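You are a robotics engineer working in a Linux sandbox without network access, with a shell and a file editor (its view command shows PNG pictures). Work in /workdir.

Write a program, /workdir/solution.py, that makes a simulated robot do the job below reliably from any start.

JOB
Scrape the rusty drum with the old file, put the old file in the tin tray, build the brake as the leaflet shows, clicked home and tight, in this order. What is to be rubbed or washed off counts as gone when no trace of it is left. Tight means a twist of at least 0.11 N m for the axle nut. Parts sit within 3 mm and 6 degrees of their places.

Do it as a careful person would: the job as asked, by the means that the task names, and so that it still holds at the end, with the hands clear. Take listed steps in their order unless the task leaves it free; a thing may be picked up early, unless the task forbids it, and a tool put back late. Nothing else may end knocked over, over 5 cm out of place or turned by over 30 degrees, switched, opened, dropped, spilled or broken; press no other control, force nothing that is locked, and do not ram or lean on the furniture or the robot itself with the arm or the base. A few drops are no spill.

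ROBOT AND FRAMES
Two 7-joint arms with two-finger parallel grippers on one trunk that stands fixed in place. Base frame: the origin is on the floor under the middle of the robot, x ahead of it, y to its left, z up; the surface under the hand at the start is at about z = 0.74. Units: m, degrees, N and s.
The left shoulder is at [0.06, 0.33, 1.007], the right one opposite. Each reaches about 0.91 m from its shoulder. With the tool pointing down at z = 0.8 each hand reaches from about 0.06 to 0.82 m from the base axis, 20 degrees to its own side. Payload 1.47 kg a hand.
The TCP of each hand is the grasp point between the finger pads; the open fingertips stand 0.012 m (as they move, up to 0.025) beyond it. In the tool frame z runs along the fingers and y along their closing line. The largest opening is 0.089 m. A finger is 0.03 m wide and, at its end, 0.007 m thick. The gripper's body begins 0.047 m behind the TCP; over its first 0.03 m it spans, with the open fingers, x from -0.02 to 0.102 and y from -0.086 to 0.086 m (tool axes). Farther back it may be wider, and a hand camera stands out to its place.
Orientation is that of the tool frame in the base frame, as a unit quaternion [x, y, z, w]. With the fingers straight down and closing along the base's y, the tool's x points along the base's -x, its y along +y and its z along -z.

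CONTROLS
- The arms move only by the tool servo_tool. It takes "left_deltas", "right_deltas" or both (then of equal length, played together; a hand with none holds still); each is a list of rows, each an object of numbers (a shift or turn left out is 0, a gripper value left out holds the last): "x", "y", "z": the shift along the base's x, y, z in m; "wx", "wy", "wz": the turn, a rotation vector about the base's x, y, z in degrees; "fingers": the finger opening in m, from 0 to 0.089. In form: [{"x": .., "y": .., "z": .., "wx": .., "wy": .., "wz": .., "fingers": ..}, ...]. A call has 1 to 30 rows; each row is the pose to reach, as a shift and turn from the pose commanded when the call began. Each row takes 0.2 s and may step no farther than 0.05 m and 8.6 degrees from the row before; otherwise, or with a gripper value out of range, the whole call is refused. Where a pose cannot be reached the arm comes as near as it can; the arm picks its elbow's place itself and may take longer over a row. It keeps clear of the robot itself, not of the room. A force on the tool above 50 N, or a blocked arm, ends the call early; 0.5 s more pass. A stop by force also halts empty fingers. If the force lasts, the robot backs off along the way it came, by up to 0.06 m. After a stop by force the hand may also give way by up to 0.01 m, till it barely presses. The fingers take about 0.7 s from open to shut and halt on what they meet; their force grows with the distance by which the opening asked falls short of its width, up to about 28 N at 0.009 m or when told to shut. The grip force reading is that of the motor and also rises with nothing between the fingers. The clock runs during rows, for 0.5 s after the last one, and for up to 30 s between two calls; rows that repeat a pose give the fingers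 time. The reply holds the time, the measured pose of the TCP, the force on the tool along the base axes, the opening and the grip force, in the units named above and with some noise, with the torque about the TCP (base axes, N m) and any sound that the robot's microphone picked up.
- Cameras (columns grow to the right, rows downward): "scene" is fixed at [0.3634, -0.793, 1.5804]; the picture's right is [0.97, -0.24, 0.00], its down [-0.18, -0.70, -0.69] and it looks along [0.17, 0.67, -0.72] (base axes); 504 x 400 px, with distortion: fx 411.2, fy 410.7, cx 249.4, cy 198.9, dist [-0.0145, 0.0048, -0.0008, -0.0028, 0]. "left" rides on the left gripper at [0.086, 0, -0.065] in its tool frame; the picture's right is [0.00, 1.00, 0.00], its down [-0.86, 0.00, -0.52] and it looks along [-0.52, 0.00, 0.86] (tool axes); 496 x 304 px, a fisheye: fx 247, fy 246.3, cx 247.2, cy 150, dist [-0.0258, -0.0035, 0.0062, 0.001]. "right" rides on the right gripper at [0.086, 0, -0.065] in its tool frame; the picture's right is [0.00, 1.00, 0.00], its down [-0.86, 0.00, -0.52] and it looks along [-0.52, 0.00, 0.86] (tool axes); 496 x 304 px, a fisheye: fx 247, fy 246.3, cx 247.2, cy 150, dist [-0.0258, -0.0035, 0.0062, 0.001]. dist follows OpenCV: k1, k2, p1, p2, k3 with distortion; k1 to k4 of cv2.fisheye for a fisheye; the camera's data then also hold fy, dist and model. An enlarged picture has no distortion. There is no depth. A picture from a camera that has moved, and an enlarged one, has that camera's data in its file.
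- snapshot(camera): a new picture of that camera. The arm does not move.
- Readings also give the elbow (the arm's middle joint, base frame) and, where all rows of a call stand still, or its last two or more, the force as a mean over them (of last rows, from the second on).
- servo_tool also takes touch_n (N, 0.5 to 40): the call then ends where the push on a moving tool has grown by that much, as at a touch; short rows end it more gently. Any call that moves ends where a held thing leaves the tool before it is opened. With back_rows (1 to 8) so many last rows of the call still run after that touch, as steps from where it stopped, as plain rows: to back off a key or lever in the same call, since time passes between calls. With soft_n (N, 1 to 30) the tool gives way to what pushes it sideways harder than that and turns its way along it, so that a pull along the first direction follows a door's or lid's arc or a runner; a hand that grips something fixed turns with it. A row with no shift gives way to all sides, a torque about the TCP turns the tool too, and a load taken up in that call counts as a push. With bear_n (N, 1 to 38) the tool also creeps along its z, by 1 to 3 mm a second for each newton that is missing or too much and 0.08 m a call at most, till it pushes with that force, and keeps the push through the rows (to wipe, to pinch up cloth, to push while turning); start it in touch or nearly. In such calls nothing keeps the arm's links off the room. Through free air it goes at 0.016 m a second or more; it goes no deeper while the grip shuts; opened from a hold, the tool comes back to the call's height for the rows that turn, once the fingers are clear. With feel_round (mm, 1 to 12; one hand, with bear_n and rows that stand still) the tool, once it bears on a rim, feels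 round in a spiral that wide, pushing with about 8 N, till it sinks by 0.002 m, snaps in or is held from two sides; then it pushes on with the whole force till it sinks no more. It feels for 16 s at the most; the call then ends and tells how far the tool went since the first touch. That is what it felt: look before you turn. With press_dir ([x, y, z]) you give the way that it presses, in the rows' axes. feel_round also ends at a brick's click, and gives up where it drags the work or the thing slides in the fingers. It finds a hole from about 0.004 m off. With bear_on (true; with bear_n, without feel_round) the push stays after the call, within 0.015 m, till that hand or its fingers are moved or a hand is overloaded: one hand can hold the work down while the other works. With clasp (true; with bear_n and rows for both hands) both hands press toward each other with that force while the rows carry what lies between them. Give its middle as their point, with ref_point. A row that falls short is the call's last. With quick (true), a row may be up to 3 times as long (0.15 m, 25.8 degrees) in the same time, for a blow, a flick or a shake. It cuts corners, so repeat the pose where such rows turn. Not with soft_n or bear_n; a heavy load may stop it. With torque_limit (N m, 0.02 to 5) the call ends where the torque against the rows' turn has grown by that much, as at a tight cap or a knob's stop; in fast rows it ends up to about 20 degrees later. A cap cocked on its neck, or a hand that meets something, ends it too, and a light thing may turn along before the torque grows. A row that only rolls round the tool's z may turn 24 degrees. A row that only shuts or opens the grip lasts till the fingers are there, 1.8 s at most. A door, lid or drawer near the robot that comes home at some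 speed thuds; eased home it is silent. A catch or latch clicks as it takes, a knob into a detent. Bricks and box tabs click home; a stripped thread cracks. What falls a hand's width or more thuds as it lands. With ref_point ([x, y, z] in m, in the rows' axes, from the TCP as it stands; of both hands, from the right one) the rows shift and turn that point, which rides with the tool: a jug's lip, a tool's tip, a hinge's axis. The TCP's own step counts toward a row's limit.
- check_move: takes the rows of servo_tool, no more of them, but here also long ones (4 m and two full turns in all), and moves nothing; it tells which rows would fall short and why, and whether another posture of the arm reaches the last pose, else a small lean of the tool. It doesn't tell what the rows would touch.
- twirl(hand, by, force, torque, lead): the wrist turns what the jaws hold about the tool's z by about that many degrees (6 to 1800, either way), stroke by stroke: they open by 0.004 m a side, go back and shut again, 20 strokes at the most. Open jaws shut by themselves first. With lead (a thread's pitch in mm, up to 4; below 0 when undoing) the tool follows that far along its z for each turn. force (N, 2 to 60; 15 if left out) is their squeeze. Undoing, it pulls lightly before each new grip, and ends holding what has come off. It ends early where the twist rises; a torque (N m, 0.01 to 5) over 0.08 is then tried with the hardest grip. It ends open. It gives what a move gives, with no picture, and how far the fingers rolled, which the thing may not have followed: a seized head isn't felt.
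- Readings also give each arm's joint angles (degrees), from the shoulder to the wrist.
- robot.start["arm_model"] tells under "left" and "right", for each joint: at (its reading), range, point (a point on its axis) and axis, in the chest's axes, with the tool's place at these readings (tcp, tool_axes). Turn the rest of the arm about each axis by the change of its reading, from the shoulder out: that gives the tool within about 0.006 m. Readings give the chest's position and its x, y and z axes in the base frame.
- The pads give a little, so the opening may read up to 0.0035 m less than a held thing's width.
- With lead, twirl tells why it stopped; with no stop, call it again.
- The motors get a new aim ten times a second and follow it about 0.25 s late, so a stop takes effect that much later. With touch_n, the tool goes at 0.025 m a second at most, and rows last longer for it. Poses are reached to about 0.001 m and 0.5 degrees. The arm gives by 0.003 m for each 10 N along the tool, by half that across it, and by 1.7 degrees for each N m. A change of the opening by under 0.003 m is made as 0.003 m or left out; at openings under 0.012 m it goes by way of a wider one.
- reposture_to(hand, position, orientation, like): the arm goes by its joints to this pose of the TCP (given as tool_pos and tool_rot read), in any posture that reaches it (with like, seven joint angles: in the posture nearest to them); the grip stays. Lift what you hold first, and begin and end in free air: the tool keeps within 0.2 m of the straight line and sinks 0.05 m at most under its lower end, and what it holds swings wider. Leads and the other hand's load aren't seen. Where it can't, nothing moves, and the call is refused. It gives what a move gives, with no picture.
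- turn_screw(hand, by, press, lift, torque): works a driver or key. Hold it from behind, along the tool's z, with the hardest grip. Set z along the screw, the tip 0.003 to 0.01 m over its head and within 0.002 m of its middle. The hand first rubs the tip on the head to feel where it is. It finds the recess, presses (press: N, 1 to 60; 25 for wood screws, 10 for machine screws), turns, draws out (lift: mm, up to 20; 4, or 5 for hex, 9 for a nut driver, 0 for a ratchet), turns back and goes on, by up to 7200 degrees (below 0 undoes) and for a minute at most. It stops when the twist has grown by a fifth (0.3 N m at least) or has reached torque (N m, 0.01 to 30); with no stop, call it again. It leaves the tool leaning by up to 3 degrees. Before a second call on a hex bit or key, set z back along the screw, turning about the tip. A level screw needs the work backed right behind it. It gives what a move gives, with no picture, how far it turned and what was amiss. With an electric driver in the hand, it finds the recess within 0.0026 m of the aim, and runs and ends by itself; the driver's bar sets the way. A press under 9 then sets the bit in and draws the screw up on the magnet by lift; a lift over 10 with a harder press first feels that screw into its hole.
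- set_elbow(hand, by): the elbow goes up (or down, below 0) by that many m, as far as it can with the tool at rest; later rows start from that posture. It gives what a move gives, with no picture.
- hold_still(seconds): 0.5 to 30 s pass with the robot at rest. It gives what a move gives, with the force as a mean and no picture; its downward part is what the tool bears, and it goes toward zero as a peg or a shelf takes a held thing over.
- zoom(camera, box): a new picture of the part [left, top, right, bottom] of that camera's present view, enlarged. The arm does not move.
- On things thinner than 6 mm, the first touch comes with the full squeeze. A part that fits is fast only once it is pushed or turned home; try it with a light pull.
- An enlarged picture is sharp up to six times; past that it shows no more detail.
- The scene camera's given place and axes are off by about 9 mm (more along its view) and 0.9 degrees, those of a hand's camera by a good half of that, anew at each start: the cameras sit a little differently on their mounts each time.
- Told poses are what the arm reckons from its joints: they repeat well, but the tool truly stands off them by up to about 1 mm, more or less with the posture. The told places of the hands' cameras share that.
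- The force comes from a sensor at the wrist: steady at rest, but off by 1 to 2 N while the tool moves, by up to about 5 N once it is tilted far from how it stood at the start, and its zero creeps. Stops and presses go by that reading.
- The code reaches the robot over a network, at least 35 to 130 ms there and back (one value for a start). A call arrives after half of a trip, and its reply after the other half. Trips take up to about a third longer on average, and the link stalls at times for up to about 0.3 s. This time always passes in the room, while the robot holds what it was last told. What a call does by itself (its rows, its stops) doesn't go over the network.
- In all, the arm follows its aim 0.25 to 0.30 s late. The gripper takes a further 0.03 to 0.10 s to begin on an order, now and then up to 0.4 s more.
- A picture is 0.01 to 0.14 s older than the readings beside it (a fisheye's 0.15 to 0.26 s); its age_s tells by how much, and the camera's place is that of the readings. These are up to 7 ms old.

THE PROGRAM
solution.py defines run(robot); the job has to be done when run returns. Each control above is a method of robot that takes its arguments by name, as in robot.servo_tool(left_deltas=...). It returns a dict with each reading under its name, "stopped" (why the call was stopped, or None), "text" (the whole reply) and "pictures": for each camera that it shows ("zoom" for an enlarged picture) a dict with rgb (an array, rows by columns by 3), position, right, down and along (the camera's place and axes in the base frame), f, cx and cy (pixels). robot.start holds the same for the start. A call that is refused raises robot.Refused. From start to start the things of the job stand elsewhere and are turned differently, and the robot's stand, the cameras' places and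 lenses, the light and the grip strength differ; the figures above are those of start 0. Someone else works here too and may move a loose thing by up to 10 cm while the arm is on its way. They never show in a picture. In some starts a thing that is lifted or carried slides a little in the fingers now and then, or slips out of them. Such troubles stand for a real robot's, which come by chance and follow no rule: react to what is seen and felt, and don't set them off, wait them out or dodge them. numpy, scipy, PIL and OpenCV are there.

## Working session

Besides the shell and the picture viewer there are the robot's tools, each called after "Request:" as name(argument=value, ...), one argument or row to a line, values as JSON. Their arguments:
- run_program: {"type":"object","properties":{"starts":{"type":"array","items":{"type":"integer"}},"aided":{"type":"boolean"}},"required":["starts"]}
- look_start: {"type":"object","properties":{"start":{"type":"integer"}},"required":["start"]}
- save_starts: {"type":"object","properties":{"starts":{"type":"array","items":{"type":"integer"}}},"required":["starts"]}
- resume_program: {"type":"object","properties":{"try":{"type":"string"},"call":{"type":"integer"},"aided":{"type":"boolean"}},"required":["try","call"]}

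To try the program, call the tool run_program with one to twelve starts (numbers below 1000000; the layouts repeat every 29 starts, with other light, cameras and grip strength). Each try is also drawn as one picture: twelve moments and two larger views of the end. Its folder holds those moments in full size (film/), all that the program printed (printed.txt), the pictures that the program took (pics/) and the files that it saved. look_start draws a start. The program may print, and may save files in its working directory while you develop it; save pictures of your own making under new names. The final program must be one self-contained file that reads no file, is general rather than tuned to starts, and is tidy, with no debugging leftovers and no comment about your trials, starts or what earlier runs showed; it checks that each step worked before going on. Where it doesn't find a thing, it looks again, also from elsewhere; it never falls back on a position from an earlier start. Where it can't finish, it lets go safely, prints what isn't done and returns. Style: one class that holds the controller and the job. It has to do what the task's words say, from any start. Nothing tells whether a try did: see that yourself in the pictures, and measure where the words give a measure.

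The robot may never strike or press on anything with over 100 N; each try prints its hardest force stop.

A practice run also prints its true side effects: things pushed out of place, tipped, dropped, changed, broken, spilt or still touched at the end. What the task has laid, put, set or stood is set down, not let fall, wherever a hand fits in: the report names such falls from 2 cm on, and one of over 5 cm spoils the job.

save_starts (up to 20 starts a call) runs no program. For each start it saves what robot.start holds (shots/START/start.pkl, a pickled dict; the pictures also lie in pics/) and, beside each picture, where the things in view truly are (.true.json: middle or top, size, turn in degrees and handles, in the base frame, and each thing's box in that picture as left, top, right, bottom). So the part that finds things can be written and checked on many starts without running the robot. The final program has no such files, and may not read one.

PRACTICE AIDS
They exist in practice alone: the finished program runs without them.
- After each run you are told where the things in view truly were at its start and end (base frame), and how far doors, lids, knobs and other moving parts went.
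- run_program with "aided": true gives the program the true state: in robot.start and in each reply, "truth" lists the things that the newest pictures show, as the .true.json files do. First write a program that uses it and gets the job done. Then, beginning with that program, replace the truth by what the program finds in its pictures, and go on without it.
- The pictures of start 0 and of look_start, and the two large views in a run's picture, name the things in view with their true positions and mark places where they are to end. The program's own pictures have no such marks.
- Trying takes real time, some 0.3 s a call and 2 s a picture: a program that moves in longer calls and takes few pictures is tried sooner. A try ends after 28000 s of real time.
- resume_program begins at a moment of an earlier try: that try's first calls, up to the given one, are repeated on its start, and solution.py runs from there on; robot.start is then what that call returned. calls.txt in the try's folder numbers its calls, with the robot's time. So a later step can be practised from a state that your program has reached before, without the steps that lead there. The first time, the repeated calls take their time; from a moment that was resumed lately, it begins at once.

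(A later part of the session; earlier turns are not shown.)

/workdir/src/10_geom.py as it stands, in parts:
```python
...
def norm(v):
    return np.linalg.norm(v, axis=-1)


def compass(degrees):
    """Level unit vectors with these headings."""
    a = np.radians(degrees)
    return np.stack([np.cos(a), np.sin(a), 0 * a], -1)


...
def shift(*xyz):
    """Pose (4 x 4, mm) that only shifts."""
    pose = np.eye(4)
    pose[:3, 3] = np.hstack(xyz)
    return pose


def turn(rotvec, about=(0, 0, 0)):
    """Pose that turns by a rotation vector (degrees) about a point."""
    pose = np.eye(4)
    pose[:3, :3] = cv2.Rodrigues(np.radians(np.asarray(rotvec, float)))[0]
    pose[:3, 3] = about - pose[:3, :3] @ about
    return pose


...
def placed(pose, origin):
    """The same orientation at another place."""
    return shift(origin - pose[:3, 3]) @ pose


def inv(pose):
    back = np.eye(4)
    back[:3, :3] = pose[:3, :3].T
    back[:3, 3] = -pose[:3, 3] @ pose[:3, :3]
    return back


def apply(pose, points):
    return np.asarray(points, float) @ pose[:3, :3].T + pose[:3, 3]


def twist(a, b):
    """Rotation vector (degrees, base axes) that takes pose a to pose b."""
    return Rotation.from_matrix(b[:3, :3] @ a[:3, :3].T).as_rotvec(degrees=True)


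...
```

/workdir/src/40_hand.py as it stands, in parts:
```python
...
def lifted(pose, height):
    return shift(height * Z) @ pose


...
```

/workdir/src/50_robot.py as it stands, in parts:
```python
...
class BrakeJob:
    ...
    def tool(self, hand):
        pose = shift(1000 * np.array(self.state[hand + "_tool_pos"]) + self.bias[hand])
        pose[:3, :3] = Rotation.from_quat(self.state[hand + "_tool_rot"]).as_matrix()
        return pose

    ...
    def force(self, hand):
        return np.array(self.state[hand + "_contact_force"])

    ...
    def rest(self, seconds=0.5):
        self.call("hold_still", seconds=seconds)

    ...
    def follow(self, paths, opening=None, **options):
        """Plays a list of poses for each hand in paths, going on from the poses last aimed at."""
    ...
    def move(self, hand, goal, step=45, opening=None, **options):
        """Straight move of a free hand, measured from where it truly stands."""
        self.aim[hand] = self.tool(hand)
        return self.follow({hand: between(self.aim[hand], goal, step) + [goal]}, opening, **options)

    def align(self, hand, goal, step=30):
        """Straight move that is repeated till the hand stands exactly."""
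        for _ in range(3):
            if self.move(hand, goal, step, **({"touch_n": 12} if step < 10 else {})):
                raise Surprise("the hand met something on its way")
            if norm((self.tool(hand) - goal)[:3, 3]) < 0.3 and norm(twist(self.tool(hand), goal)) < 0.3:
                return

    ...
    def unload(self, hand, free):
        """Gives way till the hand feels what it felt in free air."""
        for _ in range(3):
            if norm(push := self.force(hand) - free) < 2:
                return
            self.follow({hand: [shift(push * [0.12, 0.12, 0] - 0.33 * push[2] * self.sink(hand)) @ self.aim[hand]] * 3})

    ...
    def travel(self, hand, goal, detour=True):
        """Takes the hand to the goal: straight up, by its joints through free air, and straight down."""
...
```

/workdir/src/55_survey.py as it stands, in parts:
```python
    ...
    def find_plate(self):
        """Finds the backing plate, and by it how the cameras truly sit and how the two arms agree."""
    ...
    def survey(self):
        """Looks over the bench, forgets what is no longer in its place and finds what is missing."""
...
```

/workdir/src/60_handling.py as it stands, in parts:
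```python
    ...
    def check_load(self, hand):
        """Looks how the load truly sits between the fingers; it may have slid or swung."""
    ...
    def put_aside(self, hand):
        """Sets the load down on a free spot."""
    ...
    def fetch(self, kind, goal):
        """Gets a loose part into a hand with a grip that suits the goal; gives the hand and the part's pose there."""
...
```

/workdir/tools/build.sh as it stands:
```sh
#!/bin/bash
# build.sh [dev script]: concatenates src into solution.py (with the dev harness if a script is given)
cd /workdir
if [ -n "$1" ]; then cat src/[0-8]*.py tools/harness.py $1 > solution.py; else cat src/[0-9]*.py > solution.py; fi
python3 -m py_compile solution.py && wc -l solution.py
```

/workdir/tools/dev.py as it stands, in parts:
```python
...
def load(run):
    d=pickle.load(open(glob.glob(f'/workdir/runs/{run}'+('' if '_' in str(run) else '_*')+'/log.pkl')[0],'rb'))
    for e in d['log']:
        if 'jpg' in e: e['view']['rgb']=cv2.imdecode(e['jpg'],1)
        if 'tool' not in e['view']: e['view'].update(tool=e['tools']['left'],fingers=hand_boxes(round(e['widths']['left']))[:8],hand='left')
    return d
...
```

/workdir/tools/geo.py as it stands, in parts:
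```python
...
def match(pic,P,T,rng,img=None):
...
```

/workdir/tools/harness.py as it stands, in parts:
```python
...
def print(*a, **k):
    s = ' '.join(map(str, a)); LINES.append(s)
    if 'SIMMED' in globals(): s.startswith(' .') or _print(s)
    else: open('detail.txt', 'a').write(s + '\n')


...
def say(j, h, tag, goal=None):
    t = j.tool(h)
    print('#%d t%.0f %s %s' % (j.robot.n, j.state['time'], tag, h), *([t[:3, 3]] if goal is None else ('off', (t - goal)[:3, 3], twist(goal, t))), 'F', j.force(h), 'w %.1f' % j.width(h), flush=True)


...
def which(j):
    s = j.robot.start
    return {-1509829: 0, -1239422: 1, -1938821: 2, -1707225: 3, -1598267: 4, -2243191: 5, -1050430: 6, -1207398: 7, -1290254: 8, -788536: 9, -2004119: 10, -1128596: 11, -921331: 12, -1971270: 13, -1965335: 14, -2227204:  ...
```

Request:
run_program(
  starts=[3,12,10,14,15,7],
  aided=true,
)

```text
start 3: the program ran to its end; ended at 443 s after 252 calls; force stops 0; side effects: none; picture: runs/041_start3/film.png
truly, at the start (base frame, m): old file middle [0.419, -0.082, 0.752], turned -91.0 degrees; rusty drum middle [0.641, -0.351, 0.776], turned -70.0 degrees; tray top [0.396, -0.396, 0.744], turned -86.0 degrees; new brake shoe middle [0.53, 0.115, 0.755], turned 101.0 degrees; hold-down spring middle [0.699, 0.461, 0.747], turned 116.0 degrees; wheel bearing middle [0.545, 0.471, 0.746], turned 101.0 degrees; new brake shoe middle [0.711, 0.093, 0.755], turned 90.0 degrees; wheel bearing middle [0.762, 0.014, 0.746], turned -173.0 degrees; bearing spacer middle [0.65, 0.309, 0.772], turned -116.0 degrees; wheel cylinder middle [0.549, 0.281, 0.763], turned -135.0 degrees; return spring middle [0.381, 0.233, 0.745], turned 48.0 degrees; spring retainer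 middle [0.629, 0.474, 0.744], turned 156.0 degrees; return spring middle [0.688, 0.378, 0.757], turned -3.0 degrees; spring retainer middle [0.605, 0.227, 0.756], turned -26.0 degrees; axle nut middle [0.507, 0.207, 0.746], turned 14.0 degrees; grease cap middle [0.684, 0.243, 0.77], turned -84.0 degrees
truly, at the end (base frame, m): old file middle [0.419, -0.082, 0.752], turned -91.0 degrees; rusty drum middle [0.641, -0.351, 0.776], turned -70.0 degrees; tray top [0.396, -0.396, 0.744], turned -86.0 degrees; new brake shoe middle [0.53, 0.115, 0.755], turned 101.0 degrees; wheel bearing middle [0.573, 0.369, 0.758], turned 106.0 degrees; new brake shoe middle [0.711, 0.093, 0.755], turned 90.0 degrees; wheel bearing middle [0.762, 0.014, 0.746], turned -173.0 degrees; bearing spacer middle [0.65, 0.309, 0.772], turned -116.0 degrees; wheel cylinder middle [0.549, 0.281, 0.763], turned -135.0 degrees; return spring middle [0.381, 0.233, 0.745], turned 48.0 degrees; spring retainer middle [0.629, 0.474, 0.744], turned 156.0 degrees; return spring middle [0.688, 0.378, 0.757], turned -3.0 degrees; spring retainer middle [0.605, 0.227, 0.756], turned -26.0 degrees; axle nut middle [0.507, 0.207, 0.746], turned 14.0 degrees; grease cap middle [0.684, 0.243, 0.77], turned -84.0 degrees; tin tray middle [0.396, -0.396, 0.75], turned -86.0 degrees
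MODE A [0.8 0.5]
MODE B [0.1 0.9]
MODE C [ 0.3 -0.9]
MODE A [-0.8 -0.4]
MODE B [0.7 0.5]
MODE C [-0.8  0.4]
[] #252 t443 set down left [552.4 402.3 849.7] F [-0.5  0.  -0.8] w 49.1

start 12: the program ran to its end; ended at 451 s after 251 calls; force stops 0; side effects: none; picture: runs/041_start12/film.png
truly, at the start (base frame, m): old file middle [0.315, 0.045, 0.752], turned -85.0 degrees; rusty drum middle [0.554, -0.203, 0.776], turned 11.0 degrees; tray top [0.348, -0.262, 0.744], turned -95.0 degrees; new brake shoe middle [0.39, 0.22, 0.755], turned -179.0 degrees; hold-down spring middle [0.422, 0.414, 0.759], turned 55.0 degrees; wheel bearing middle [0.728, 0.315, 0.746], turned 92.0 degrees; new brake shoe middle [0.659, 0.08, 0.755], turned 176.0 degrees; hold-down spring middle [0.503, 0.448, 0.759], turned 83.0 degrees; wheel bearing middle [0.619, 0.593, 0.746], turned 67.0 degrees; bearing spacer middle [0.549, 0.381, 0.772], turned 156.0 degrees; wheel cylinder middle [0.49, 0.577, 0.751], turned -164.0 degrees; return spring middle [0.341, 0.371, 0.757], turned 51.0 degrees; spring retainer middle [0.476, 0.224, 0.744], turned -145.0 degrees; return spring middle [0.439, 0.505, 0.757], turned -103.0 degrees; spring retainer middle [0.266, 0.308, 0.744], turned 166.0 degrees; axle nut middle [0.26, 0.389, 0.746], turned 113.0 degrees
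truly, at the end (base frame, m): old file middle [0.315, 0.045, 0.752], turned -85.0 degrees; rusty drum middle [0.554, -0.203, 0.776], turned 11.0 degrees; tray top [0.348, -0.262, 0.744], turned -95.0 degrees; new brake shoe middle [0.39, 0.22, 0.755], turned -179.0 degrees; hold-down spring middle [0.422, 0.414, 0.759], turned 55.0 degrees; wheel bearing middle [0.562, 0.24, 0.746], turned 87.0 degrees; new brake shoe middle [0.659, 0.08, 0.755], turned 176.0 degrees; hold-down spring middle [0.503, 0.448, 0.759], turned 83.0 degrees; wheel bearing middle [0.619, 0.593, 0.746], turned 67.0 degrees; bearing spacer middle [0.549, 0.381, 0.772], turned 156.0 degrees; wheel cylinder middle [0.49, 0.577, 0.751], turned -164.0 degrees; return spring middle [0.341, 0.371, 0.757], turned 51.0 degrees; spring retainer middle [0.476, 0.224, 0.744], turned -145.0 degrees; return spring middle [0.439, 0.505, 0.757], turned -103.0 degrees; spring retainer middle [0.266, 0.308, 0.744], turned 166.0 degrees; axle nut middle [0.26, 0.389, 0.746], turned 113.0 degrees
MODE A [-0.   0.9]
MODE B [ 0.9 -0.3]
MODE C [0.3 0.8]
MODE A [0.4 0.8]
MODE B [-0.5  0.7]
MODE C [0.1 0.9]
[] #251 t451 set down left [532.4 264.4 837.5] F [ 0.5 -0.7  1.2] w 48.8

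start 10: the program ran to its end; ended at 438 s after 251 calls; force stops 0; side effects: none; picture: runs/041_start10/film.png
truly, at the start (base frame, m): old file middle [0.349, 0.007, 0.752], turned 77.0 degrees; rusty drum middle [0.616, -0.425, 0.776], turned -3.0 degrees; tray top [0.399, -0.485, 0.744], turned -93.0 degrees; new brake shoe middle [0.534, 0.102, 0.755], turned 87.0 degrees; hold-down spring middle [0.45, 0.395, 0.747], turned -34.0 degrees; wheel bearing middle [0.587, 0.475, 0.746], turned -157.0 degrees; new brake shoe middle [0.696, 0.061, 0.755], turned -27.0 degrees; hold-down spring middle [0.36, 0.365, 0.747], turned 12.0 degrees; wheel bearing middle [0.611, 0.332, 0.758], turned -87.0 degrees; bearing spacer middle [0.431, 0.28, 0.772], turned 80.0 degrees; wheel cylinder middle [0.615, 0.257, 0.763], turned -101.0 degrees; return spring middle [0.516, 0.397, 0.756], turned -82.0 degrees; spring retainer middle [0.415, 0.136, 0.744], turned 162.0 degrees; return spring middle [0.519, 0.239, 0.757], turned 154.0 degrees; spring retainer middle [0.828, 0.234, 0.744], turned -125.0 degrees; axle nut middle [0.308, 0.3, 0.746], turned -5.0 degrees
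truly, at the end (base frame, m): old file middle [0.349, 0.007, 0.752], turned 77.0 degrees; rusty drum middle [0.616, -0.425, 0.776], turned -3.0 degrees; tray top [0.399, -0.485, 0.744], turned -93.0 degrees; new brake shoe middle [0.534, 0.102, 0.755], turned 87.0 degrees; hold-down spring middle [0.45, 0.395, 0.747], turned -34.0 degrees; wheel bearing middle [0.433, 0.02, 0.746], turned 144.0 degrees; new brake shoe middle [0.696, 0.061, 0.755], turned -27.0 degrees; hold-down spring middle [0.36, 0.365, 0.747], turned 12.0 degrees; wheel bearing middle [0.611, 0.332, 0.758], turned -87.0 degrees; bearing spacer middle [0.431, 0.28, 0.772], turned 80.0 degrees; wheel cylinder middle [0.615, 0.257, 0.763], turned -101.0 degrees; return spring middle [0.516, 0.397, 0.756], turned -82.0 degrees; spring retainer middle [0.415, 0.136, 0.744], turned 162.0 degrees; return spring middle [0.519, 0.239, 0.757], turned 154.0 degrees; spring retainer middle [0.828, 0.234, 0.744], turned -125.0 degrees; axle nut middle [0.308, 0.3, 0.746], turned -5.0 degrees
MODE B [ 0.9 -0.2]
MODE C [0.2 0.9]
MODE A [ 0.4 -0.8]
MODE B [0.5 0.7]
MODE C [-0.9 -0.1]
MODE A [0.6 0.7]
[] #251 t438 set down left [418.7  56.5 838.1] F [ 0.   1.  -0.6] w 49.3

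start 14: the program ran to its end; ended at 448 s after 255 calls; force stops 0; side effects: none; picture: runs/041_start14/film.png
truly, at the start (base frame, m): old file middle [0.36, 0.001, 0.752], turned -95.0 degrees; rusty drum middle [0.602, -0.295, 0.776], turned -144.0 degrees; tray top [0.384, -0.359, 0.744], turned -92.0 degrees; new brake shoe middle [0.473, 0.173, 0.755], turned 90.0 degrees; wheel bearing middle [0.576, 0.401, 0.758], turned -4.0 degrees; new brake shoe middle [0.722, -0.033, 0.755], turned 150.0 degrees; hold-down spring middle [0.359, 0.424, 0.747], turned 173.0 degrees; wheel bearing middle [0.548, 0.32, 0.758], turned -159.0 degrees; bearing spacer middle [0.696, 0.506, 0.76], turned -93.0 degrees; wheel cylinder middle [0.626, 0.126, 0.751], turned 0.0 degrees; return spring middle [0.379, 0.236, 0.745], turned 177.0 degrees; spring retainer middle [0.631, 0.373, 0.756], turned 127.0 degrees; return spring middle [0.545, 0.467, 0.757], turned 179.0 degrees; spring retainer middle [0.461, 0.114, 0.744], turned -26.0 degrees; axle nut middle [0.363, 0.518, 0.746], turned -13.0 degrees; grease cap middle [0.772, 0.449, 0.758], turned -91.0 degrees
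truly, at the end (base frame, m): old file middle [0.36, 0.001, 0.752], turned -95.0 degrees; rusty drum middle [0.602, -0.295, 0.776], turned -144.0 degrees; tray top [0.384, -0.359, 0.744], turned -92.0 degrees; new brake shoe middle [0.473, 0.173, 0.755], turned 90.0 degrees; wheel bearing middle [0.576, 0.401, 0.758], turned -4.0 degrees; new brake shoe middle [0.722, -0.033, 0.755], turned 150.0 degrees; hold-down spring middle [0.359, 0.424, 0.747], turned 173.0 degrees; wheel bearing middle [0.603, 0.2, 0.746], turned -173.0 degrees; bearing spacer middle [0.696, 0.506, 0.76], turned -93.0 degrees; wheel cylinder middle [0.626, 0.126, 0.751], turned 0.0 degrees; return spring middle [0.379, 0.236, 0.745], turned 177.0 degrees; spring retainer middle [0.631, 0.373, 0.756], turned 127.0 degrees; return spring middle [0.545, 0.467, 0.757], turned 179.0 degrees; spring retainer middle [0.461, 0.114, 0.744], turned -26.0 degrees; axle nut middle [0.363, 0.518, 0.746], turned -13.0 degrees; grease cap middle [0.772, 0.449, 0.758], turned -91.0 degrees
MODE C [ 0.4 -0.8]
MODE A [-0.6  0.7]
MODE B [-0.3 -0.9]
MODE C [ 0.6 -0.7]
MODE A [-0.6 -0.7]
MODE B [-0.9 -0.3]
[] #255 t448 set down left [574.  225.2 838.1] F [-0.1 -0.3  0. ] w 49.2

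start 15: the program ran to its end; ended at 632 s after 303 calls; force stops 0; side effects: none; picture: runs/041_start15/film.png
truly, at the start (base frame, m): old file middle [0.317, 0.045, 0.752], turned 90.0 degrees; rusty drum middle [0.584, -0.345, 0.776], turned 57.0 degrees; tray top [0.326, -0.347, 0.744], turned -84.0 degrees; new brake shoe middle [0.445, 0.141, 0.755], turned 96.0 degrees; wheel bearing middle [0.698, 0.123, 0.746], turned 128.0 degrees; new brake shoe middle [0.665, -0.106, 0.755], turned 168.0 degrees; wheel bearing middle [0.51, 0.321, 0.758], turned -96.0 degrees; bearing spacer middle [0.461, 0.265, 0.772], turned 54.0 degrees; wheel cylinder middle [0.292, 0.244, 0.751], turned 123.0 degrees; return spring middle [0.52, 0.492, 0.745], turned -151.0 degrees; spring retainer middle [0.771, 0.434, 0.744], turned 163.0 degrees; return spring middle [0.575, 0.1, 0.745], turned 101.0 degrees; spring retainer middle [0.762, 0.243, 0.744], turned 57.0 degrees; axle nut middle [0.594, 0.356, 0.758], turned -174.0 degrees; grease cap middle [0.436, 0.401, 0.77], turned 126.0 degrees
truly, at the end (base frame, m): old file middle [0.317, 0.045, 0.752], turned 90.0 degrees; rusty drum middle [0.584, -0.345, 0.776], turned 57.0 degrees; tray top [0.326, -0.347, 0.744], turned -84.0 degrees; new brake shoe middle [0.445, 0.141, 0.755], turned 96.0 degrees; wheel bearing middle [0.384, 0.049, 0.746], turned 143.0 degrees; new brake shoe middle [0.665, -0.106, 0.755], turned 168.0 degrees; wheel bearing middle [0.51, 0.321, 0.758], turned -96.0 degrees; bearing spacer middle [0.461, 0.265, 0.772], turned 54.0 degrees; wheel cylinder middle [0.292, 0.244, 0.751], turned 123.0 degrees; return spring middle [0.52, 0.492, 0.745], turned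 -151.0 degrees; spring retainer middle [0.771, 0.434, 0.744], turned 163.0 degrees; return spring middle [0.575, 0.1, 0.745], turned 101.0 degrees; spring retainer middle [0.762, 0.243, 0.744], turned 57.0 degrees; axle nut middle [0.594, 0.356, 0.758], turned -174.0 degrees; grease cap middle [0.436, 0.401, 0.77], turned 126.0 degrees; tin tray middle [0.326, -0.347, 0.75], turned -84.0 degrees
MODE A [-0.3 -0.8]
MODE B [ 0.4 -0.8]
MODE C [-0.5  0.7]
MODE A [0.9 0.3]
MODE B [-0.8 -0.4]
MODE C [0.5 0.7]
[] #303 t632 set down right [ 340.  -479.9 1066.9] F [ 0.8 -0.1 -0.3] w 49.2

start 7: the program ran to its end; ended at 464 s after 242 calls; force stops 1, the hardest at 87 N; side effects: none; picture: runs/041_start7/film.png
truly, at the start (base frame, m): old file middle [0.379, 0.069, 0.752], turned -123.0 degrees; rusty drum middle [0.577, -0.276, 0.776], turned 117.0 degrees; tray top [0.378, -0.242, 0.744], turned -89.0 degrees; new brake shoe middle [0.438, 0.268, 0.755], turned 84.0 degrees; hold-down spring middle [0.53, 0.426, 0.759], turned 177.0 degrees; wheel bearing middle [0.564, 0.499, 0.758], turned -9.0 degrees; new brake shoe middle [0.695, 0.122, 0.755], turned 12.0 degrees; wheel bearing middle [0.82, 0.437, 0.746], turned -174.0 degrees; bearing spacer middle [0.546, 0.164, 0.76], turned -89.0 degrees; wheel cylinder middle [0.325, 0.499, 0.751], turned -77.0 degrees; return spring middle [0.351, 0.388, 0.749], turned 93.0 degrees; spring retainer middle [0.63, 0.382, 0.756], turned 149.0 degrees; return spring middle [0.413, 0.511, 0.757], turned 110.0 degrees; spring retainer middle [0.325, 0.238, 0.744], turned 89.0 degrees; axle nut middle [0.653, 0.54, 0.752], turned -100.0 degrees; grease cap middle [0.57, 0.333, 0.77], turned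 109.0 degrees
truly, at the end (base frame, m): old file middle [0.379, 0.069, 0.752], turned -123.0 degrees; rusty drum middle [0.577, -0.276, 0.776], turned 117.0 degrees; tray top [0.378, -0.242, 0.744], turned -89.0 degrees; new brake shoe middle [0.438, 0.268, 0.755], turned 84.0 degrees; hold-down spring middle [0.53, 0.426, 0.759], turned 177.0 degrees; wheel bearing middle [0.564, 0.499, 0.758], turned -9.0 degrees; new brake shoe middle [0.695, 0.122, 0.755], turned 12.0 degrees; wheel bearing middle [0.563, 0.04, 0.849], turned 134.0 degrees; bearing spacer middle [0.546, 0.164, 0.76], turned -89.0 degrees; wheel cylinder middle [0.325, 0.499, 0.751], turned -77.0 degrees; return spring middle [0.351, 0.388, 0.749], turned 93.0 degrees; spring retainer middle [0.63, 0.382, 0.756], turned 149.0 degrees; return spring middle [0.413, 0.511, 0.757], turned 110.0 degrees; spring retainer middle [0.325, 0.238, 0.744], turned 89.0 degrees; axle nut middle [0.653, 0.54, 0.752], turned -100.0 degrees; grease cap middle [0.57, 0.333, 0.77], turned 109.0 degrees
MODE B [-0.6 -0.6]
MODE C [ 0.7 -0.5]
[] " + self.load[hand]["kind"] + " is not held")
<run_path>.Surprise: the bearing is not held
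```

```bash
cd /workdir; grep -h RES runs/041_*/detail.txt | sort | cut -c1-100 | paste - - | column -t -s$'\t'; awk '/MODE/{p=1} p' runs/041_start7/detail.txt | cut -c1-170 | head -40
```

```text
MODE B [-0.6 -0.6]
 .#220 t381 servo l [555.5  42.8 887.9] F [ 0.4 -1.  -0.2] M [28 -1 13] w39.6 g28 n3 {'touch_n': 3}
#220 t381   touch left off [-0.3 -0.  46.7] [0.1 0.1 0.2] F [ 0.4 -1.  -0.2] w 39.6
   #221 servo: the left tool went since the first touch: [-0.0006, 0.0011, -0.0326] | stopped in row 2 (left hand): it sank and bears again, or is held from two sides
 .#221 t387 servo l [554.8  44.4 841.5] F [ 1.1 -1.8  1.1] M [19  3 12] w39.2 g28 n2 {'bear_n': 8, 'feel_round': 2}
#221 t387   felt left off [-1.   1.6  0.3] [-2.  -2.7  0.3] F [ 1.1 -1.8  1.1] w 39.2
#221 t387   unloaded left off [-1.   1.6  0.3] [-2.  -2.7  0.3] F [ 1.1 -1.8  1.1] w 39.2
#221 t387   unloaded left off [-1.   1.6  0.3] [-2.  -2.7  0.3] F [ 1.1 -1.8  1.1] w 39.2
RES ('B', [47, 'f0'], [-1.0, 1.6], np.float64(3.4))
 .#222 t390 servo l [554.8  44.  935. ] F [ 0.2 -1.7 -0.6] M [24  2 10] w39.2 g28 n11 
   [60] held bearing [ 0.3 -0.   0.7] [ 0.1 -2.2  0. ] q 0.89
 .#225 t393 servo l [555.1  43.8 926.9] F [-0.2 -1.6 -0.2] M [23  0 13] w39.2 g28 n2 
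 .#226 t394 servo l [555.6  42.3 926.7] F [-0.2 -1.6 -0.5] M [22 -1 12] w39.2 g28 n2 
 .#227 t395 servo l [555.1  43.6 927.9] F [-0.2 -1.6 -0.4] M [23  0 11] w39.2 g28 n2 
MODE C [ 0.7 -0.5]
 .#229 t398 servo l [555.4  43.3 900.5] F [-0.2 -1.9  0.3] M [19 -5 14] w38.9 g28 n3 {'touch_n': 3}
#229 t398   touch left off [ 0.9 -0.3 59.6] [0.1 0.  0. ] F [-0.2 -1.9  0.3] w 38.9
   #230 servo: the left tool went since the first touch: [-0.0001, 0.0006, -0.0046]
 .#230 t416 servo l [554.8  43.9 895.8] F [-0.5  0.5 10. ] M [20  3 -1] w38.9 g28 n2 {'bear_n': 8, 'feel_round': 2}
#230 t416   felt left off [ 0.3  0.3 54.9] [-0.4 -0.7 -2. ] F [-0.5  0.5 10. ] w 38.9
 .#231 t417 servo l [554.8  43.9 895.8] F [ 1.8 -1.6  5.6] M [11 -1 18] w38.9 g28 n3 
 .#232 t418 servo l [554.9  43.9 895.8] F [ 1.6 -2.3  3.2] M [18 -5 18] w38.9 g28 n3 
 .#233 t419 servo l [555.   43.8 895.8] F [ 1.  -1.3  2.7] M [ 27 -11  22] w38.9 g28 n3 
#233 t419   unloaded left off [ 0.5  0.2 54.9] [-0.2 -0.3 -2.4] F [ 1.  -1.3  2.7] w 38.9
 .#234 t420 servo l [554.9  43.8 895.8] F [ 0.5 -1.3  0.9] M [16  0 18] w38.9 g27 n3 {'touch_n': 5}
#234 t420   touch left off [ 0.4  0.2 54.9] [-0.3 -0.4 -2.4] F [ 0.5 -1.3  0.9] w 38.9
   #235 servo: the left tool went since the first touch: [0.0002, -0.0002, -0.0016]
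 .#235 t438 servo l [555.6  43.8 894.3] F [-5.2  2.5  9.8] M [16 -5 19] w38.9 g29 n2 {'bear_n': 8, 'feel_round': 2}
#235 t438   felt left off [ 1.1  0.2 53.4] [-0.  -0.2 -2. ] F [-5.2  2.5  9.8] w 38.9
 .#236 t439 servo l [555.6  43.8 894.3] F [-1.7 -0.5  5.2] M [17  7 27] w38.9 g28 n3 
 .#237 t440 servo l [555.6  43.9 894.3] F [-0.3 -1.4  2.8] M [30 -8 26] w38.9 g28 n3 
 .#238 t441 servo l [555.7  43.9 894.3] F [ 0.4 -1.9  0.7] M [28 -8 25] w38.9 g28 n3 
#238 t441   unloaded left off [ 1.2  0.3 53.4] [-0.2 -0.2 -2.4] F [ 0.4 -1.9  0.7] w 38.9
 .#239 t443 servo l [555.6  43.9 894.2] F [ 0.4 -1.8  0.6] M [22 -5 23] w38.9 g28 n3 {'touch_n': 5}
#239 t443   touch left off [ 1.1  0.3 53.3] [-0.1 -0.4 -2.3] F [ 0.4 -1.8  0.6] w 38.9
   #240 servo: the left tool went since the first touch: [0.001, 0.0031, -0.047] | stopped in row 2 (left hand): it sank and bears again, or is held from two sides
 .#240 t460 servo l [556.6  46.8 847.2] F [ 1.6 -1.6  0.5] M [19 -2  8] w38.9 g28 n2 {'bear_n': 8, 'feel_round': 3.5}
#240 t460   felt left off [2.1 3.2 6.3] [-5.5  1.4 -6.5] F [ 1.6 -1.6  0.5] w 38.9
#240 t460   unloaded left off [2.1 3.2 6.3] [-5.5  1.4 -6.5] F [ 1.6 -1.6  0.5] w 38.9
 .#241 t461 servo l [555.6  45.9 841.6] F [-0.8 -2.2 -0.3] M [20  6  8] w38.5 g28 n3 {'touch_n': 5}bash: column: command not found
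```

```bash
cd /workdir; grep -h RES runs/041_*/detail.txt | sed 's/np.float64//; s/RES //' | sort | cut -c1-100 | paste - -; awk '/^ .#241/{p=1} p' runs/041_start7/detail.txt | cut -c1-200 | head -8; grep -h 'held bearing' runs/041_start{3,12}/detail.txt | cut -c1-80
```

```text
('A', [1], [0.2, -0.5], (0.2))	('A', [39, 'f-0'], [-0.3, 0.7], (1.6))
('A', [54, 'f-1'], [1.1, 0.4], (0.4))	('A', [54, 'f0'], [0.1, 0.0], (1.7))
('A', [57, 'f-2'], [0.2, -0.3], (0.8))	('A', [58, 'f53', 53, 'f0'], [-0.3, -1.6], (4.9))
('A', [60, 'f52', 52, 'f47', 47, 'f9', 9], [0.3, -0.1], (1.3))	('A', [61, 'f-1'], [-1.0, 0.5], (1.3))
('A', [61, 'f0'], [1.0, 0.6], (1.7))	('A', [62, 'f0'], [-0.1, -0.1], (0.5))
('B', [0], [0.1, -0.2], (0.2))	('B', [0], [1.0, -0.4], (0.2))
('B', [1], [0.3, -0.1], (0.2))	('B', [47, 'f0'], [-1.0, 1.6], (3.4))
('B', [50, 'f1'], [-0.3, 1.4], (4.3))	('B', [54, 'f1'], [-0.9, 0.6], (3.0))
('B', [58, 'f1'], [-1.3, 1.2], (4.2))	('B', [58, 'f55', 55, 'f50', 45, 'f7', 4], [-1.3, -0.2], (4.4))
('B', [58, 'f55', 55, 'f55', 55, 'f50', 50], [-0.4, -0.7], (3.0))	('B', [60, 'f1'], [-1.3, 0.9], (4.5))
('B', [61, 'f0'], [-1.6, 1.0], (4.1))	('C', [0], [0.5, -0.2], (0.1))
('C', [0], [0.5, -0.3], (0.3))	('C', [0], [0.6, -0.3], (0.2))
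('C', [1], [1.1, 0.3], (0.3))	('C', [3, 'f-0'], [1.2, -0.7], (0.6))
('C', [40, 'f0'], [-0.1, -0.5], (0.5))	('C', [54, 'f-0'], [0.6, -0.1], (0.8))
('C', [58, 'f52', 52, 'f46', 46, 'f0'], [-0.1, 0.7], (4.8))	('C', [59, 'f56', 56, 'f1'], [-0.1, -1.1], (4.9))
('C', [60, 'f55', 55, 'f53', 53, 'f6', 1], [1.1, 2.3], (5.8))	('C', [61, 'f0'], [-0.0, -0.7], (1.1))
 .#241 t461 servo l [555.6  45.9 841.6] F [-0.8 -2.2 -0.3] M [20  6  8] w38.5 g28 n3 {'touch_n': 5}
#241 t461   touch left off [1.1 2.3 0.7] [-3.4  1.2 -4.6] F [-0.8 -2.2 -0.3] w 38.5
#241 t461   unloaded left off [1.1 2.3 0.7] [-3.4  1.2 -4.6] F [-0.8 -2.2 -0.3] w 38.5
RES ('C', [60, 'f55', 55, 'f53', 53, 'f6', 1], [1.1, 2.3], np.float64(5.8))
   #242 servo: stopped in row 11 (left hand): the force on the tool passed its limit at 87 N (the readings are from after the stop)
 .#242 t464 servo l [553.   45.2 903.6] F [-11.8   2.2  -1.5] M [35 41 24] w11.5 g28 n11 
Traceback (most recent call last):
  File "solution.py", line 2348, in run
   [51] held bearing [-0.6 -0.2  0.1] [ 0. -1.  0.] q 0.9
```

```bash
cd /workdir; python3 - <<'E'
import re,glob,collections,numpy as np
np.set_printoptions(precision=1,suppress=True,linewidth=150)
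D=collections.defaultdict(list)
for f in glob.glob('runs/040_*/detail.txt'):
    last=''
    for l in open(f):
        if ' picked ' in l: last=l
        m=re.match(r'\s+\[\d+\] held (\w+) \[(.*?)\] \[(.*?)\] q (\S+)',l)
        if m and last: D[m[1]].append([*map(float,m[2].split()),*map(float,m[3].split()),float(m[4]) if m[4]!='None' else 0]); last=''
for k,v in D.items(): v=np.array(v); print(k,len(v),'mean',v.mean(0),'sd',v.std(0),'qmin',v[:,6].min())
E
for s in 3 7 10 12 14 15; do grep -h RES runs/041_start$s/detail.txt | sed "s/np.float64//; s/RES //; s/\], \[.*//; s/[' (]//g" | tr '\n' ' '; echo; done
```

```text
file 7 mean [0.2 0.2 0.1 0.  0.1 0.  0.7] sd [0.4 0.2 0.3 0.  1.  0.1 0.1] qmin 0.61
cylinder 15 mean [-0.1  0.1 -0.3 -0.  -1.7  0.   0.8] sd [0.3 0.1 0.2 0.1 2.6 0.1 0. ] qmin 0.76
shoe 15 mean [-0.4 -0.   0.1  0.  -0.  -0.   0.7] sd [0.3 0.1 0.4 0.1 0.7 0.2 0.1] qmin 0.35
spring 13 mean [ 0.   0.1 -0.1  0.   0.  -0.   0.8] sd [0.4 0.2 0.1 0.  0.8 0.2 0.1] qmin 0.57
coil 13 mean [-0.2  0.  -0.1  0.  -0.3  0.   0.8] sd [0.2 0.1 0.2 0.  1.1 0.  0. ] qmin 0.69
retainer 12 mean [ 0.   0.1  0.   0.  -0.3  0.   0.9] sd [0.3 0.2 0.3 0.1 0.2 0.  0. ] qmin 0.85
bearing 12 mean [-0.3  0.1  0.2  0.  -0.4  0.   0.9] sd [0.3 0.2 0.4 0.1 0.4 0.  0. ] qmin 0.88
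spacer 5 mean [ 0.2  0.1 -0.2  0.   0.   0.   0.9] sd [0.2 0.2 0.4 0.1 0.1 0.  0. ] qmin 0.82
nut 6 mean [-0.3  0.2  0.3  0.  -0.2  0.   0.9] sd [0.2 0.2 0.3 0.1 0.2 0.1 0. ] qmin 0.87
cap 5 mean [ 0.   0.1 -0.2 -0.  -0.4  0.   0.8] sd [0.2 0.3 0.4 0.2 0.2 0.  0. ] qmin 0.74
A,[61,f-1 B,[54,f1 C,[0 A,[1 B,[60,f1 C,[61,f0 
B,[47,f0 C,[60,f55,55,f53,53,f6,1 
B,[1 C,[54,f-0 A,[62,f0 B,[61,f0 C,[40,f0 A,[39,f-0 
A,[58,f53,53,f0 B,[0 C,[1 A,[61,f0 B,[50,f1 C,[3,f-0 
C,[0 A,[54,f-1 B,[0 C,[0 A,[54,f0 B,[58,f1 
A,[57,f-2 B,[58,f55,55,f55,55,f50,50 C,[58,f52,52,f46,46,f0 A,[60,f52,52,f47,47,f9,9 B,[58,f55,55,f50,45,f7,4 C,[59,f56,56,f1 
```

```bash
cd /workdir; awk '/picked bearing/{p=1} p' runs/041_start15/detail.txt | grep -v 'posture\|unloaded\|  touch\|n2 $' | sed 's/ | stopped in row 2 (right hand)//; s/servo r //; s/the right tool went since the first touch//' | cut -c1-140 | head -60
```

```text
#193 t336 picked bearing lean 30 right [692.1 117.9 800.7] F [-0.1  0.3  0.1] w 39.6
 .#194 t338 [691.8 117.8 989.7] F [-0.4  0.  -0.1] M [-5 -4 -6] w39.6 g28 n6 
 .#195 t341 repos r [505.7 -64.3 988.9] F [0.  0.1 0.2] M [-7  3 -4] w39.6 g28 n0 
 .#196 t342 [506.6 -63.9 934.2] F [-0.7  0.1  0.3] M [-7 -5 -6] w39.6 g28 n3 
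   [55] held bearing [-0.6  0.   0.5] [ 0.  -0.8  0. ] q 0.91
MODE A [-0.3 -0.8]
 .#203 t350 [505.8 -64.4 898. ] F [-0.5  0.4 -0.1] M [-10  -4  -9] w39.6 g28 n3 {'touch_n': 3}
   #204 servo: : [0.0, 0.0003, -0.0024]
 .#204 t371 [505.8 -64.2 839.4] F [-5.1 -1.   9.2] M [-16 -14 -15] w38.9 g28 n2 {'bear_n': 8, 'feel_round': 2}
#204 t371   felt right off [-0.  -0.2 -1.9] [ 0.   0.1 -1.5] F [-5.1 -1.   9.2] w 38.9
 .#205 t373 [506.  -64.3 839.3] F [-2.2  0.   4.5] M [ 1 10 -4] w38.9 g29 n3 
 .#206 t374 [506.  -64.4 839.4] F [-2.6  1.1  2.4] M [ -8   1 -11] w38.9 g28 n3 
 .#207 t375 [506.  -64.3 839.4] F [-2.6 -0.7 -0.8] M [-8  0  0] w38.9 g28 n3 
 .#208 t376 [506.  -64.3 839.4] F [-0.5  0.2 -1.9] M [-10   6   0] w38.9 g28 n3 
 .#209 t378 [506.  -64.3 839.4] F [-0.9 -0.2  0.1] M [-4  8 -3] w38.9 g28 n3 
RES ('A', [57, 'f-2'], [0.2, -0.3], np.float64(0.8))
 .#210 t380 [506.4 -64.3 934.8] F [-0.6 -0.2  0.2] M [-3 -5 -5] w38.9 g28 n11 
   [56] held bearing [ 1.1 -0.1 -1.5] [-0.  -1.1  0. ] q 0.92
MODE B [ 0.4 -0.8]
 .#217 t388 [505.6 -64.8 897.1] F [-0.3  0.6 -0.9] M [ -6  -8 -10] w38.9 g28 n3 {'touch_n': 3}
   #218 servo: : [-0.0002, -0.0003, -0.0025]: it sank and bears again, or is held from two sides
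 .#218 t394 [505.  -65.5 894.2] F [-1.1  0.4  1.6] M [ -8  -5 -11] w38.9 g28 n2 {'bear_n': 8, 'feel_round': 2}
#218 t394   felt right off [-0.3 -1.2 55.2] [ 1.  -1.3  0.5] F [-1.1  0.4  1.6] w 38.9
 .#219 t395 [505.  -65.4 894.2] F [-0.4 -0.1  1.4] M [-3 -5 -1] w38.9 g27 n3 {'touch_n': 5}
   #220 servo: : [-0.0007, -0.0004, -0.0006]: it sank and bears again, or is held from two sides
 .#220 t400 [504.3 -66.1 893.6] F [-0.8  1.   1.4] M [-10 -11 -13] w38.9 g28 n2 {'bear_n': 8, 'feel_round': 2}
#220 t400   felt right off [-1.  -1.8 54.6] [ 1.8 -2.5  1.5] F [-0.8  1.   1.4] w 38.9
 .#221 t401 [504.4 -66.  893.6] F [-0.5  0.6  1.8] M [-14  -3 -10] w38.9 g28 n3 {'touch_n': 5}
   #222 servo: : [0.0006, 0.0005, -0.0041]
 .#222 t418 [504.7 -65.2 889.5] F [-3.  -1.7 10.9] M [ -5 -10 -10] w38.9 g27 n2 {'bear_n': 8, 'feel_round': 3.5}
#222 t418   felt right off [-0.6 -0.9 50.5] [ 2.1 -2.8  0.9] F [-3.  -1.7 10.9] w 38.9
 .#223 t419 [504.8 -65.1 889.5] F [-3.  -1.2  7.3] M [ -2 -11  -9] w38.9 g28 n3 
 .#224 t420 [504.9 -65.1 889.5] F [-1.6 -0.2  4.2] M [ -6 -14  -9] w38.9 g28 n3 
 .#225 t422 [504.9 -65.1 889.5] F [-0.5  0.5  1.3] M [ -3 -10 -12] w38.9 g28 n3 
 .#226 t422 [504.9 -65.  889.5] F [-0.9  1.   1.4] M [-6 -5 -9] w38.9 g28 n3 {'touch_n': 5}
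RES ('B', [58, 'f55', 55, 'f55', 55, 'f50', 50], [-0.4, -0.7], np.float64(3.0))
 .#227 t424 [504.8 -65.4 933.3] F [-0.6  0.2  0.6] M [-11  -2  -9] w38.9 g28 n6 
   [57] held bearing [-0.1  0.1 -0.4] [-0.  -1.6 -0. ] q 0.92
MODE C [-0.5  0.7]
 .#234 t432 [505.  -64.7 896.5] F [-0.4  0.4 -1.9] M [-9 -5 -9] w38.9 g28 n3 {'touch_n': 3}
   #235 servo: : [-0.0003, -0.0008, -0.0058]
 .#235 t449 [505.  -65.2 890.4] F [0.5 2.2 7.5] M [ -2 -12 -13] w38.9 g27 n2 {'bear_n': 8, 'feel_round': 2}
#235 t449   felt right off [ 0.2 -0.6 52.2] [ 0.9 -1.1 -0.7] F [0.5 2.2 7.5] w 38.9
 .#236 t450 [504.9 -65.1 890.4] F [2.3 2.2 4.1] M [  6 -12   1] w38.9 g28 n3 
 .#237 t452 [504.9 -65.  890.5] F [1.9 2.  1.7] M [  5 -12   0] w38.9 g28 n3 
 .#238 t453 [505.  -65.  890.5] F [0.  1.5 3.4] M [  0  -9 -10] w38.9 g28 n3 
 .#239 t454 [505.  -65.  890.4] F [ 0.9  2.5 -1. ] M [ 1 -6 -2] w38.9 g28 n3 {'touch_n': 5}
   #240 servo: : [0.0, 0.0002, -0.0063]: it sank and bears again, or is held from two sides
 .#240 t468 [504.7 -64.8 884.1] F [-0.5  1.8 -0.6] M [-9 -4 -3] w38.9 g28 n2 {'bear_n': 8, 'feel_round': 2}
#240 t468   felt right off [-0.1 -0.2 45.9] [ 0.5 -0.5 -2.9] F [-0.5  1.8 -0.6] w 38.9
 .#241 t469 [504.8 -64.8 884.1] F [-0.2 -0.1  1.1] M [-4 -5  3] w38.9 g28 n3 {'touch_n': 5}
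   #242 servo: : [-0.0001, 0.0008, -0.0455]: it sank and bears again, or is held from two sides
 .#242 t475 [504.7 -63.9 838.6] F [-0.7  0.2  1. ] M [-12  -6 -10] w38.9 g28 n2 {'bear_n': 8, 'feel_round': 3.5}
#242 t475   felt right off [-0.1  0.7  0.4] [ 0.6 -1.  -4.6] F [-0.7  0.2  1. ] w 38.9
RES ('C', [58, 'f52', 52, 'f46', 46, 'f0'], [-0.1, 0.7], np.float64(4.8))
 .#243 t478 [505. -64. 932.] F [-0.6  0.2 -0.1] M [-6 -7 -9] w38.9 g28 n11 
   [58] held bearing [-0.1 -0.1  0.1] [-0.  -1.6  0. ] q 0.93
MODE A [0.9 0.3]
 .#250 t485 [504.7 -65.  897.7] F [-0.8  0.3  0.7] M [-10   0 -10] w38.9 g28 n3 {'touch_n': 3}
   #251 servo: : [0.0001, 0.0, -0.0073]: it sank and bears again, or is held from two sides
```

```bash
cd /workdir; cat > e15.py <<'E'
def main(j):
    j.find_plate(); j.survey(); rng = np.random.default_rng(which(j) or 0); res = []
    hand, goal = j.fetch('bearing', j.plate @ shift(0, 0, 18)); thing = j.load[hand]
    j.travel(hand, lifted(goal @ inv(thing['held']), 94))
    for n in range(8):
        j.check_load(hand); tool = goal @ inv(thing['held']); WATCH[:] = [goal]
        off = shift(1.1 * compass(rng.uniform(0, 360))); mode = 'DE'[(n + (which(j) or 0)) % 2]
        j.align(hand, lifted(off @ tool, 86)); j.rest(); free = j.force(hand)
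        short = lambda: (j.tool(hand) - tool)[2, 3]
        print('mode', mode, off[:2, 3]); j.move(hand, lifted(off @ tool, -3), touch_n=3); steps = [round(short())]
        for _ in range(6):
            if short() < 1.5: break
            base = placed(tool, j.tool(hand)[:3, 3]); mid = apply(base, thing['held'][:3, 3])
            spins = [4 * (-1) ** k * Z + (mode == 'E') * 0.8 * compass(60 * k) for k in range(12)] + [0 * Z]
            j.follow({hand: [turn(s, mid) @ base for s in spins]}, bear_n=7, press_dir=[0, 0, -1])
            say(j, hand, '  felt', tool); steps.append('f%.0f' % short())
            j.unload(hand, free)
        j.unload(hand, free); res.append((mode, steps, np.round((j.tool(hand) - tool)[:2, 3], 1).tolist(), round(float(norm(twist(tool, j.tool(hand)))), 1))); print('RES', res[-1])
        for _ in range(4):
            if not j.move(hand, placed(tool, np.r_[j.tool(hand)[:2, 3], tool[2, 3] + 94]), 5, touch_n=10): break
            print('RES up', round(short())); j.unload(hand, free)
        WATCH.clear()
    j.put_aside(hand)
E
tools/build.sh e15.py
```

```text
2381 solution.py
```

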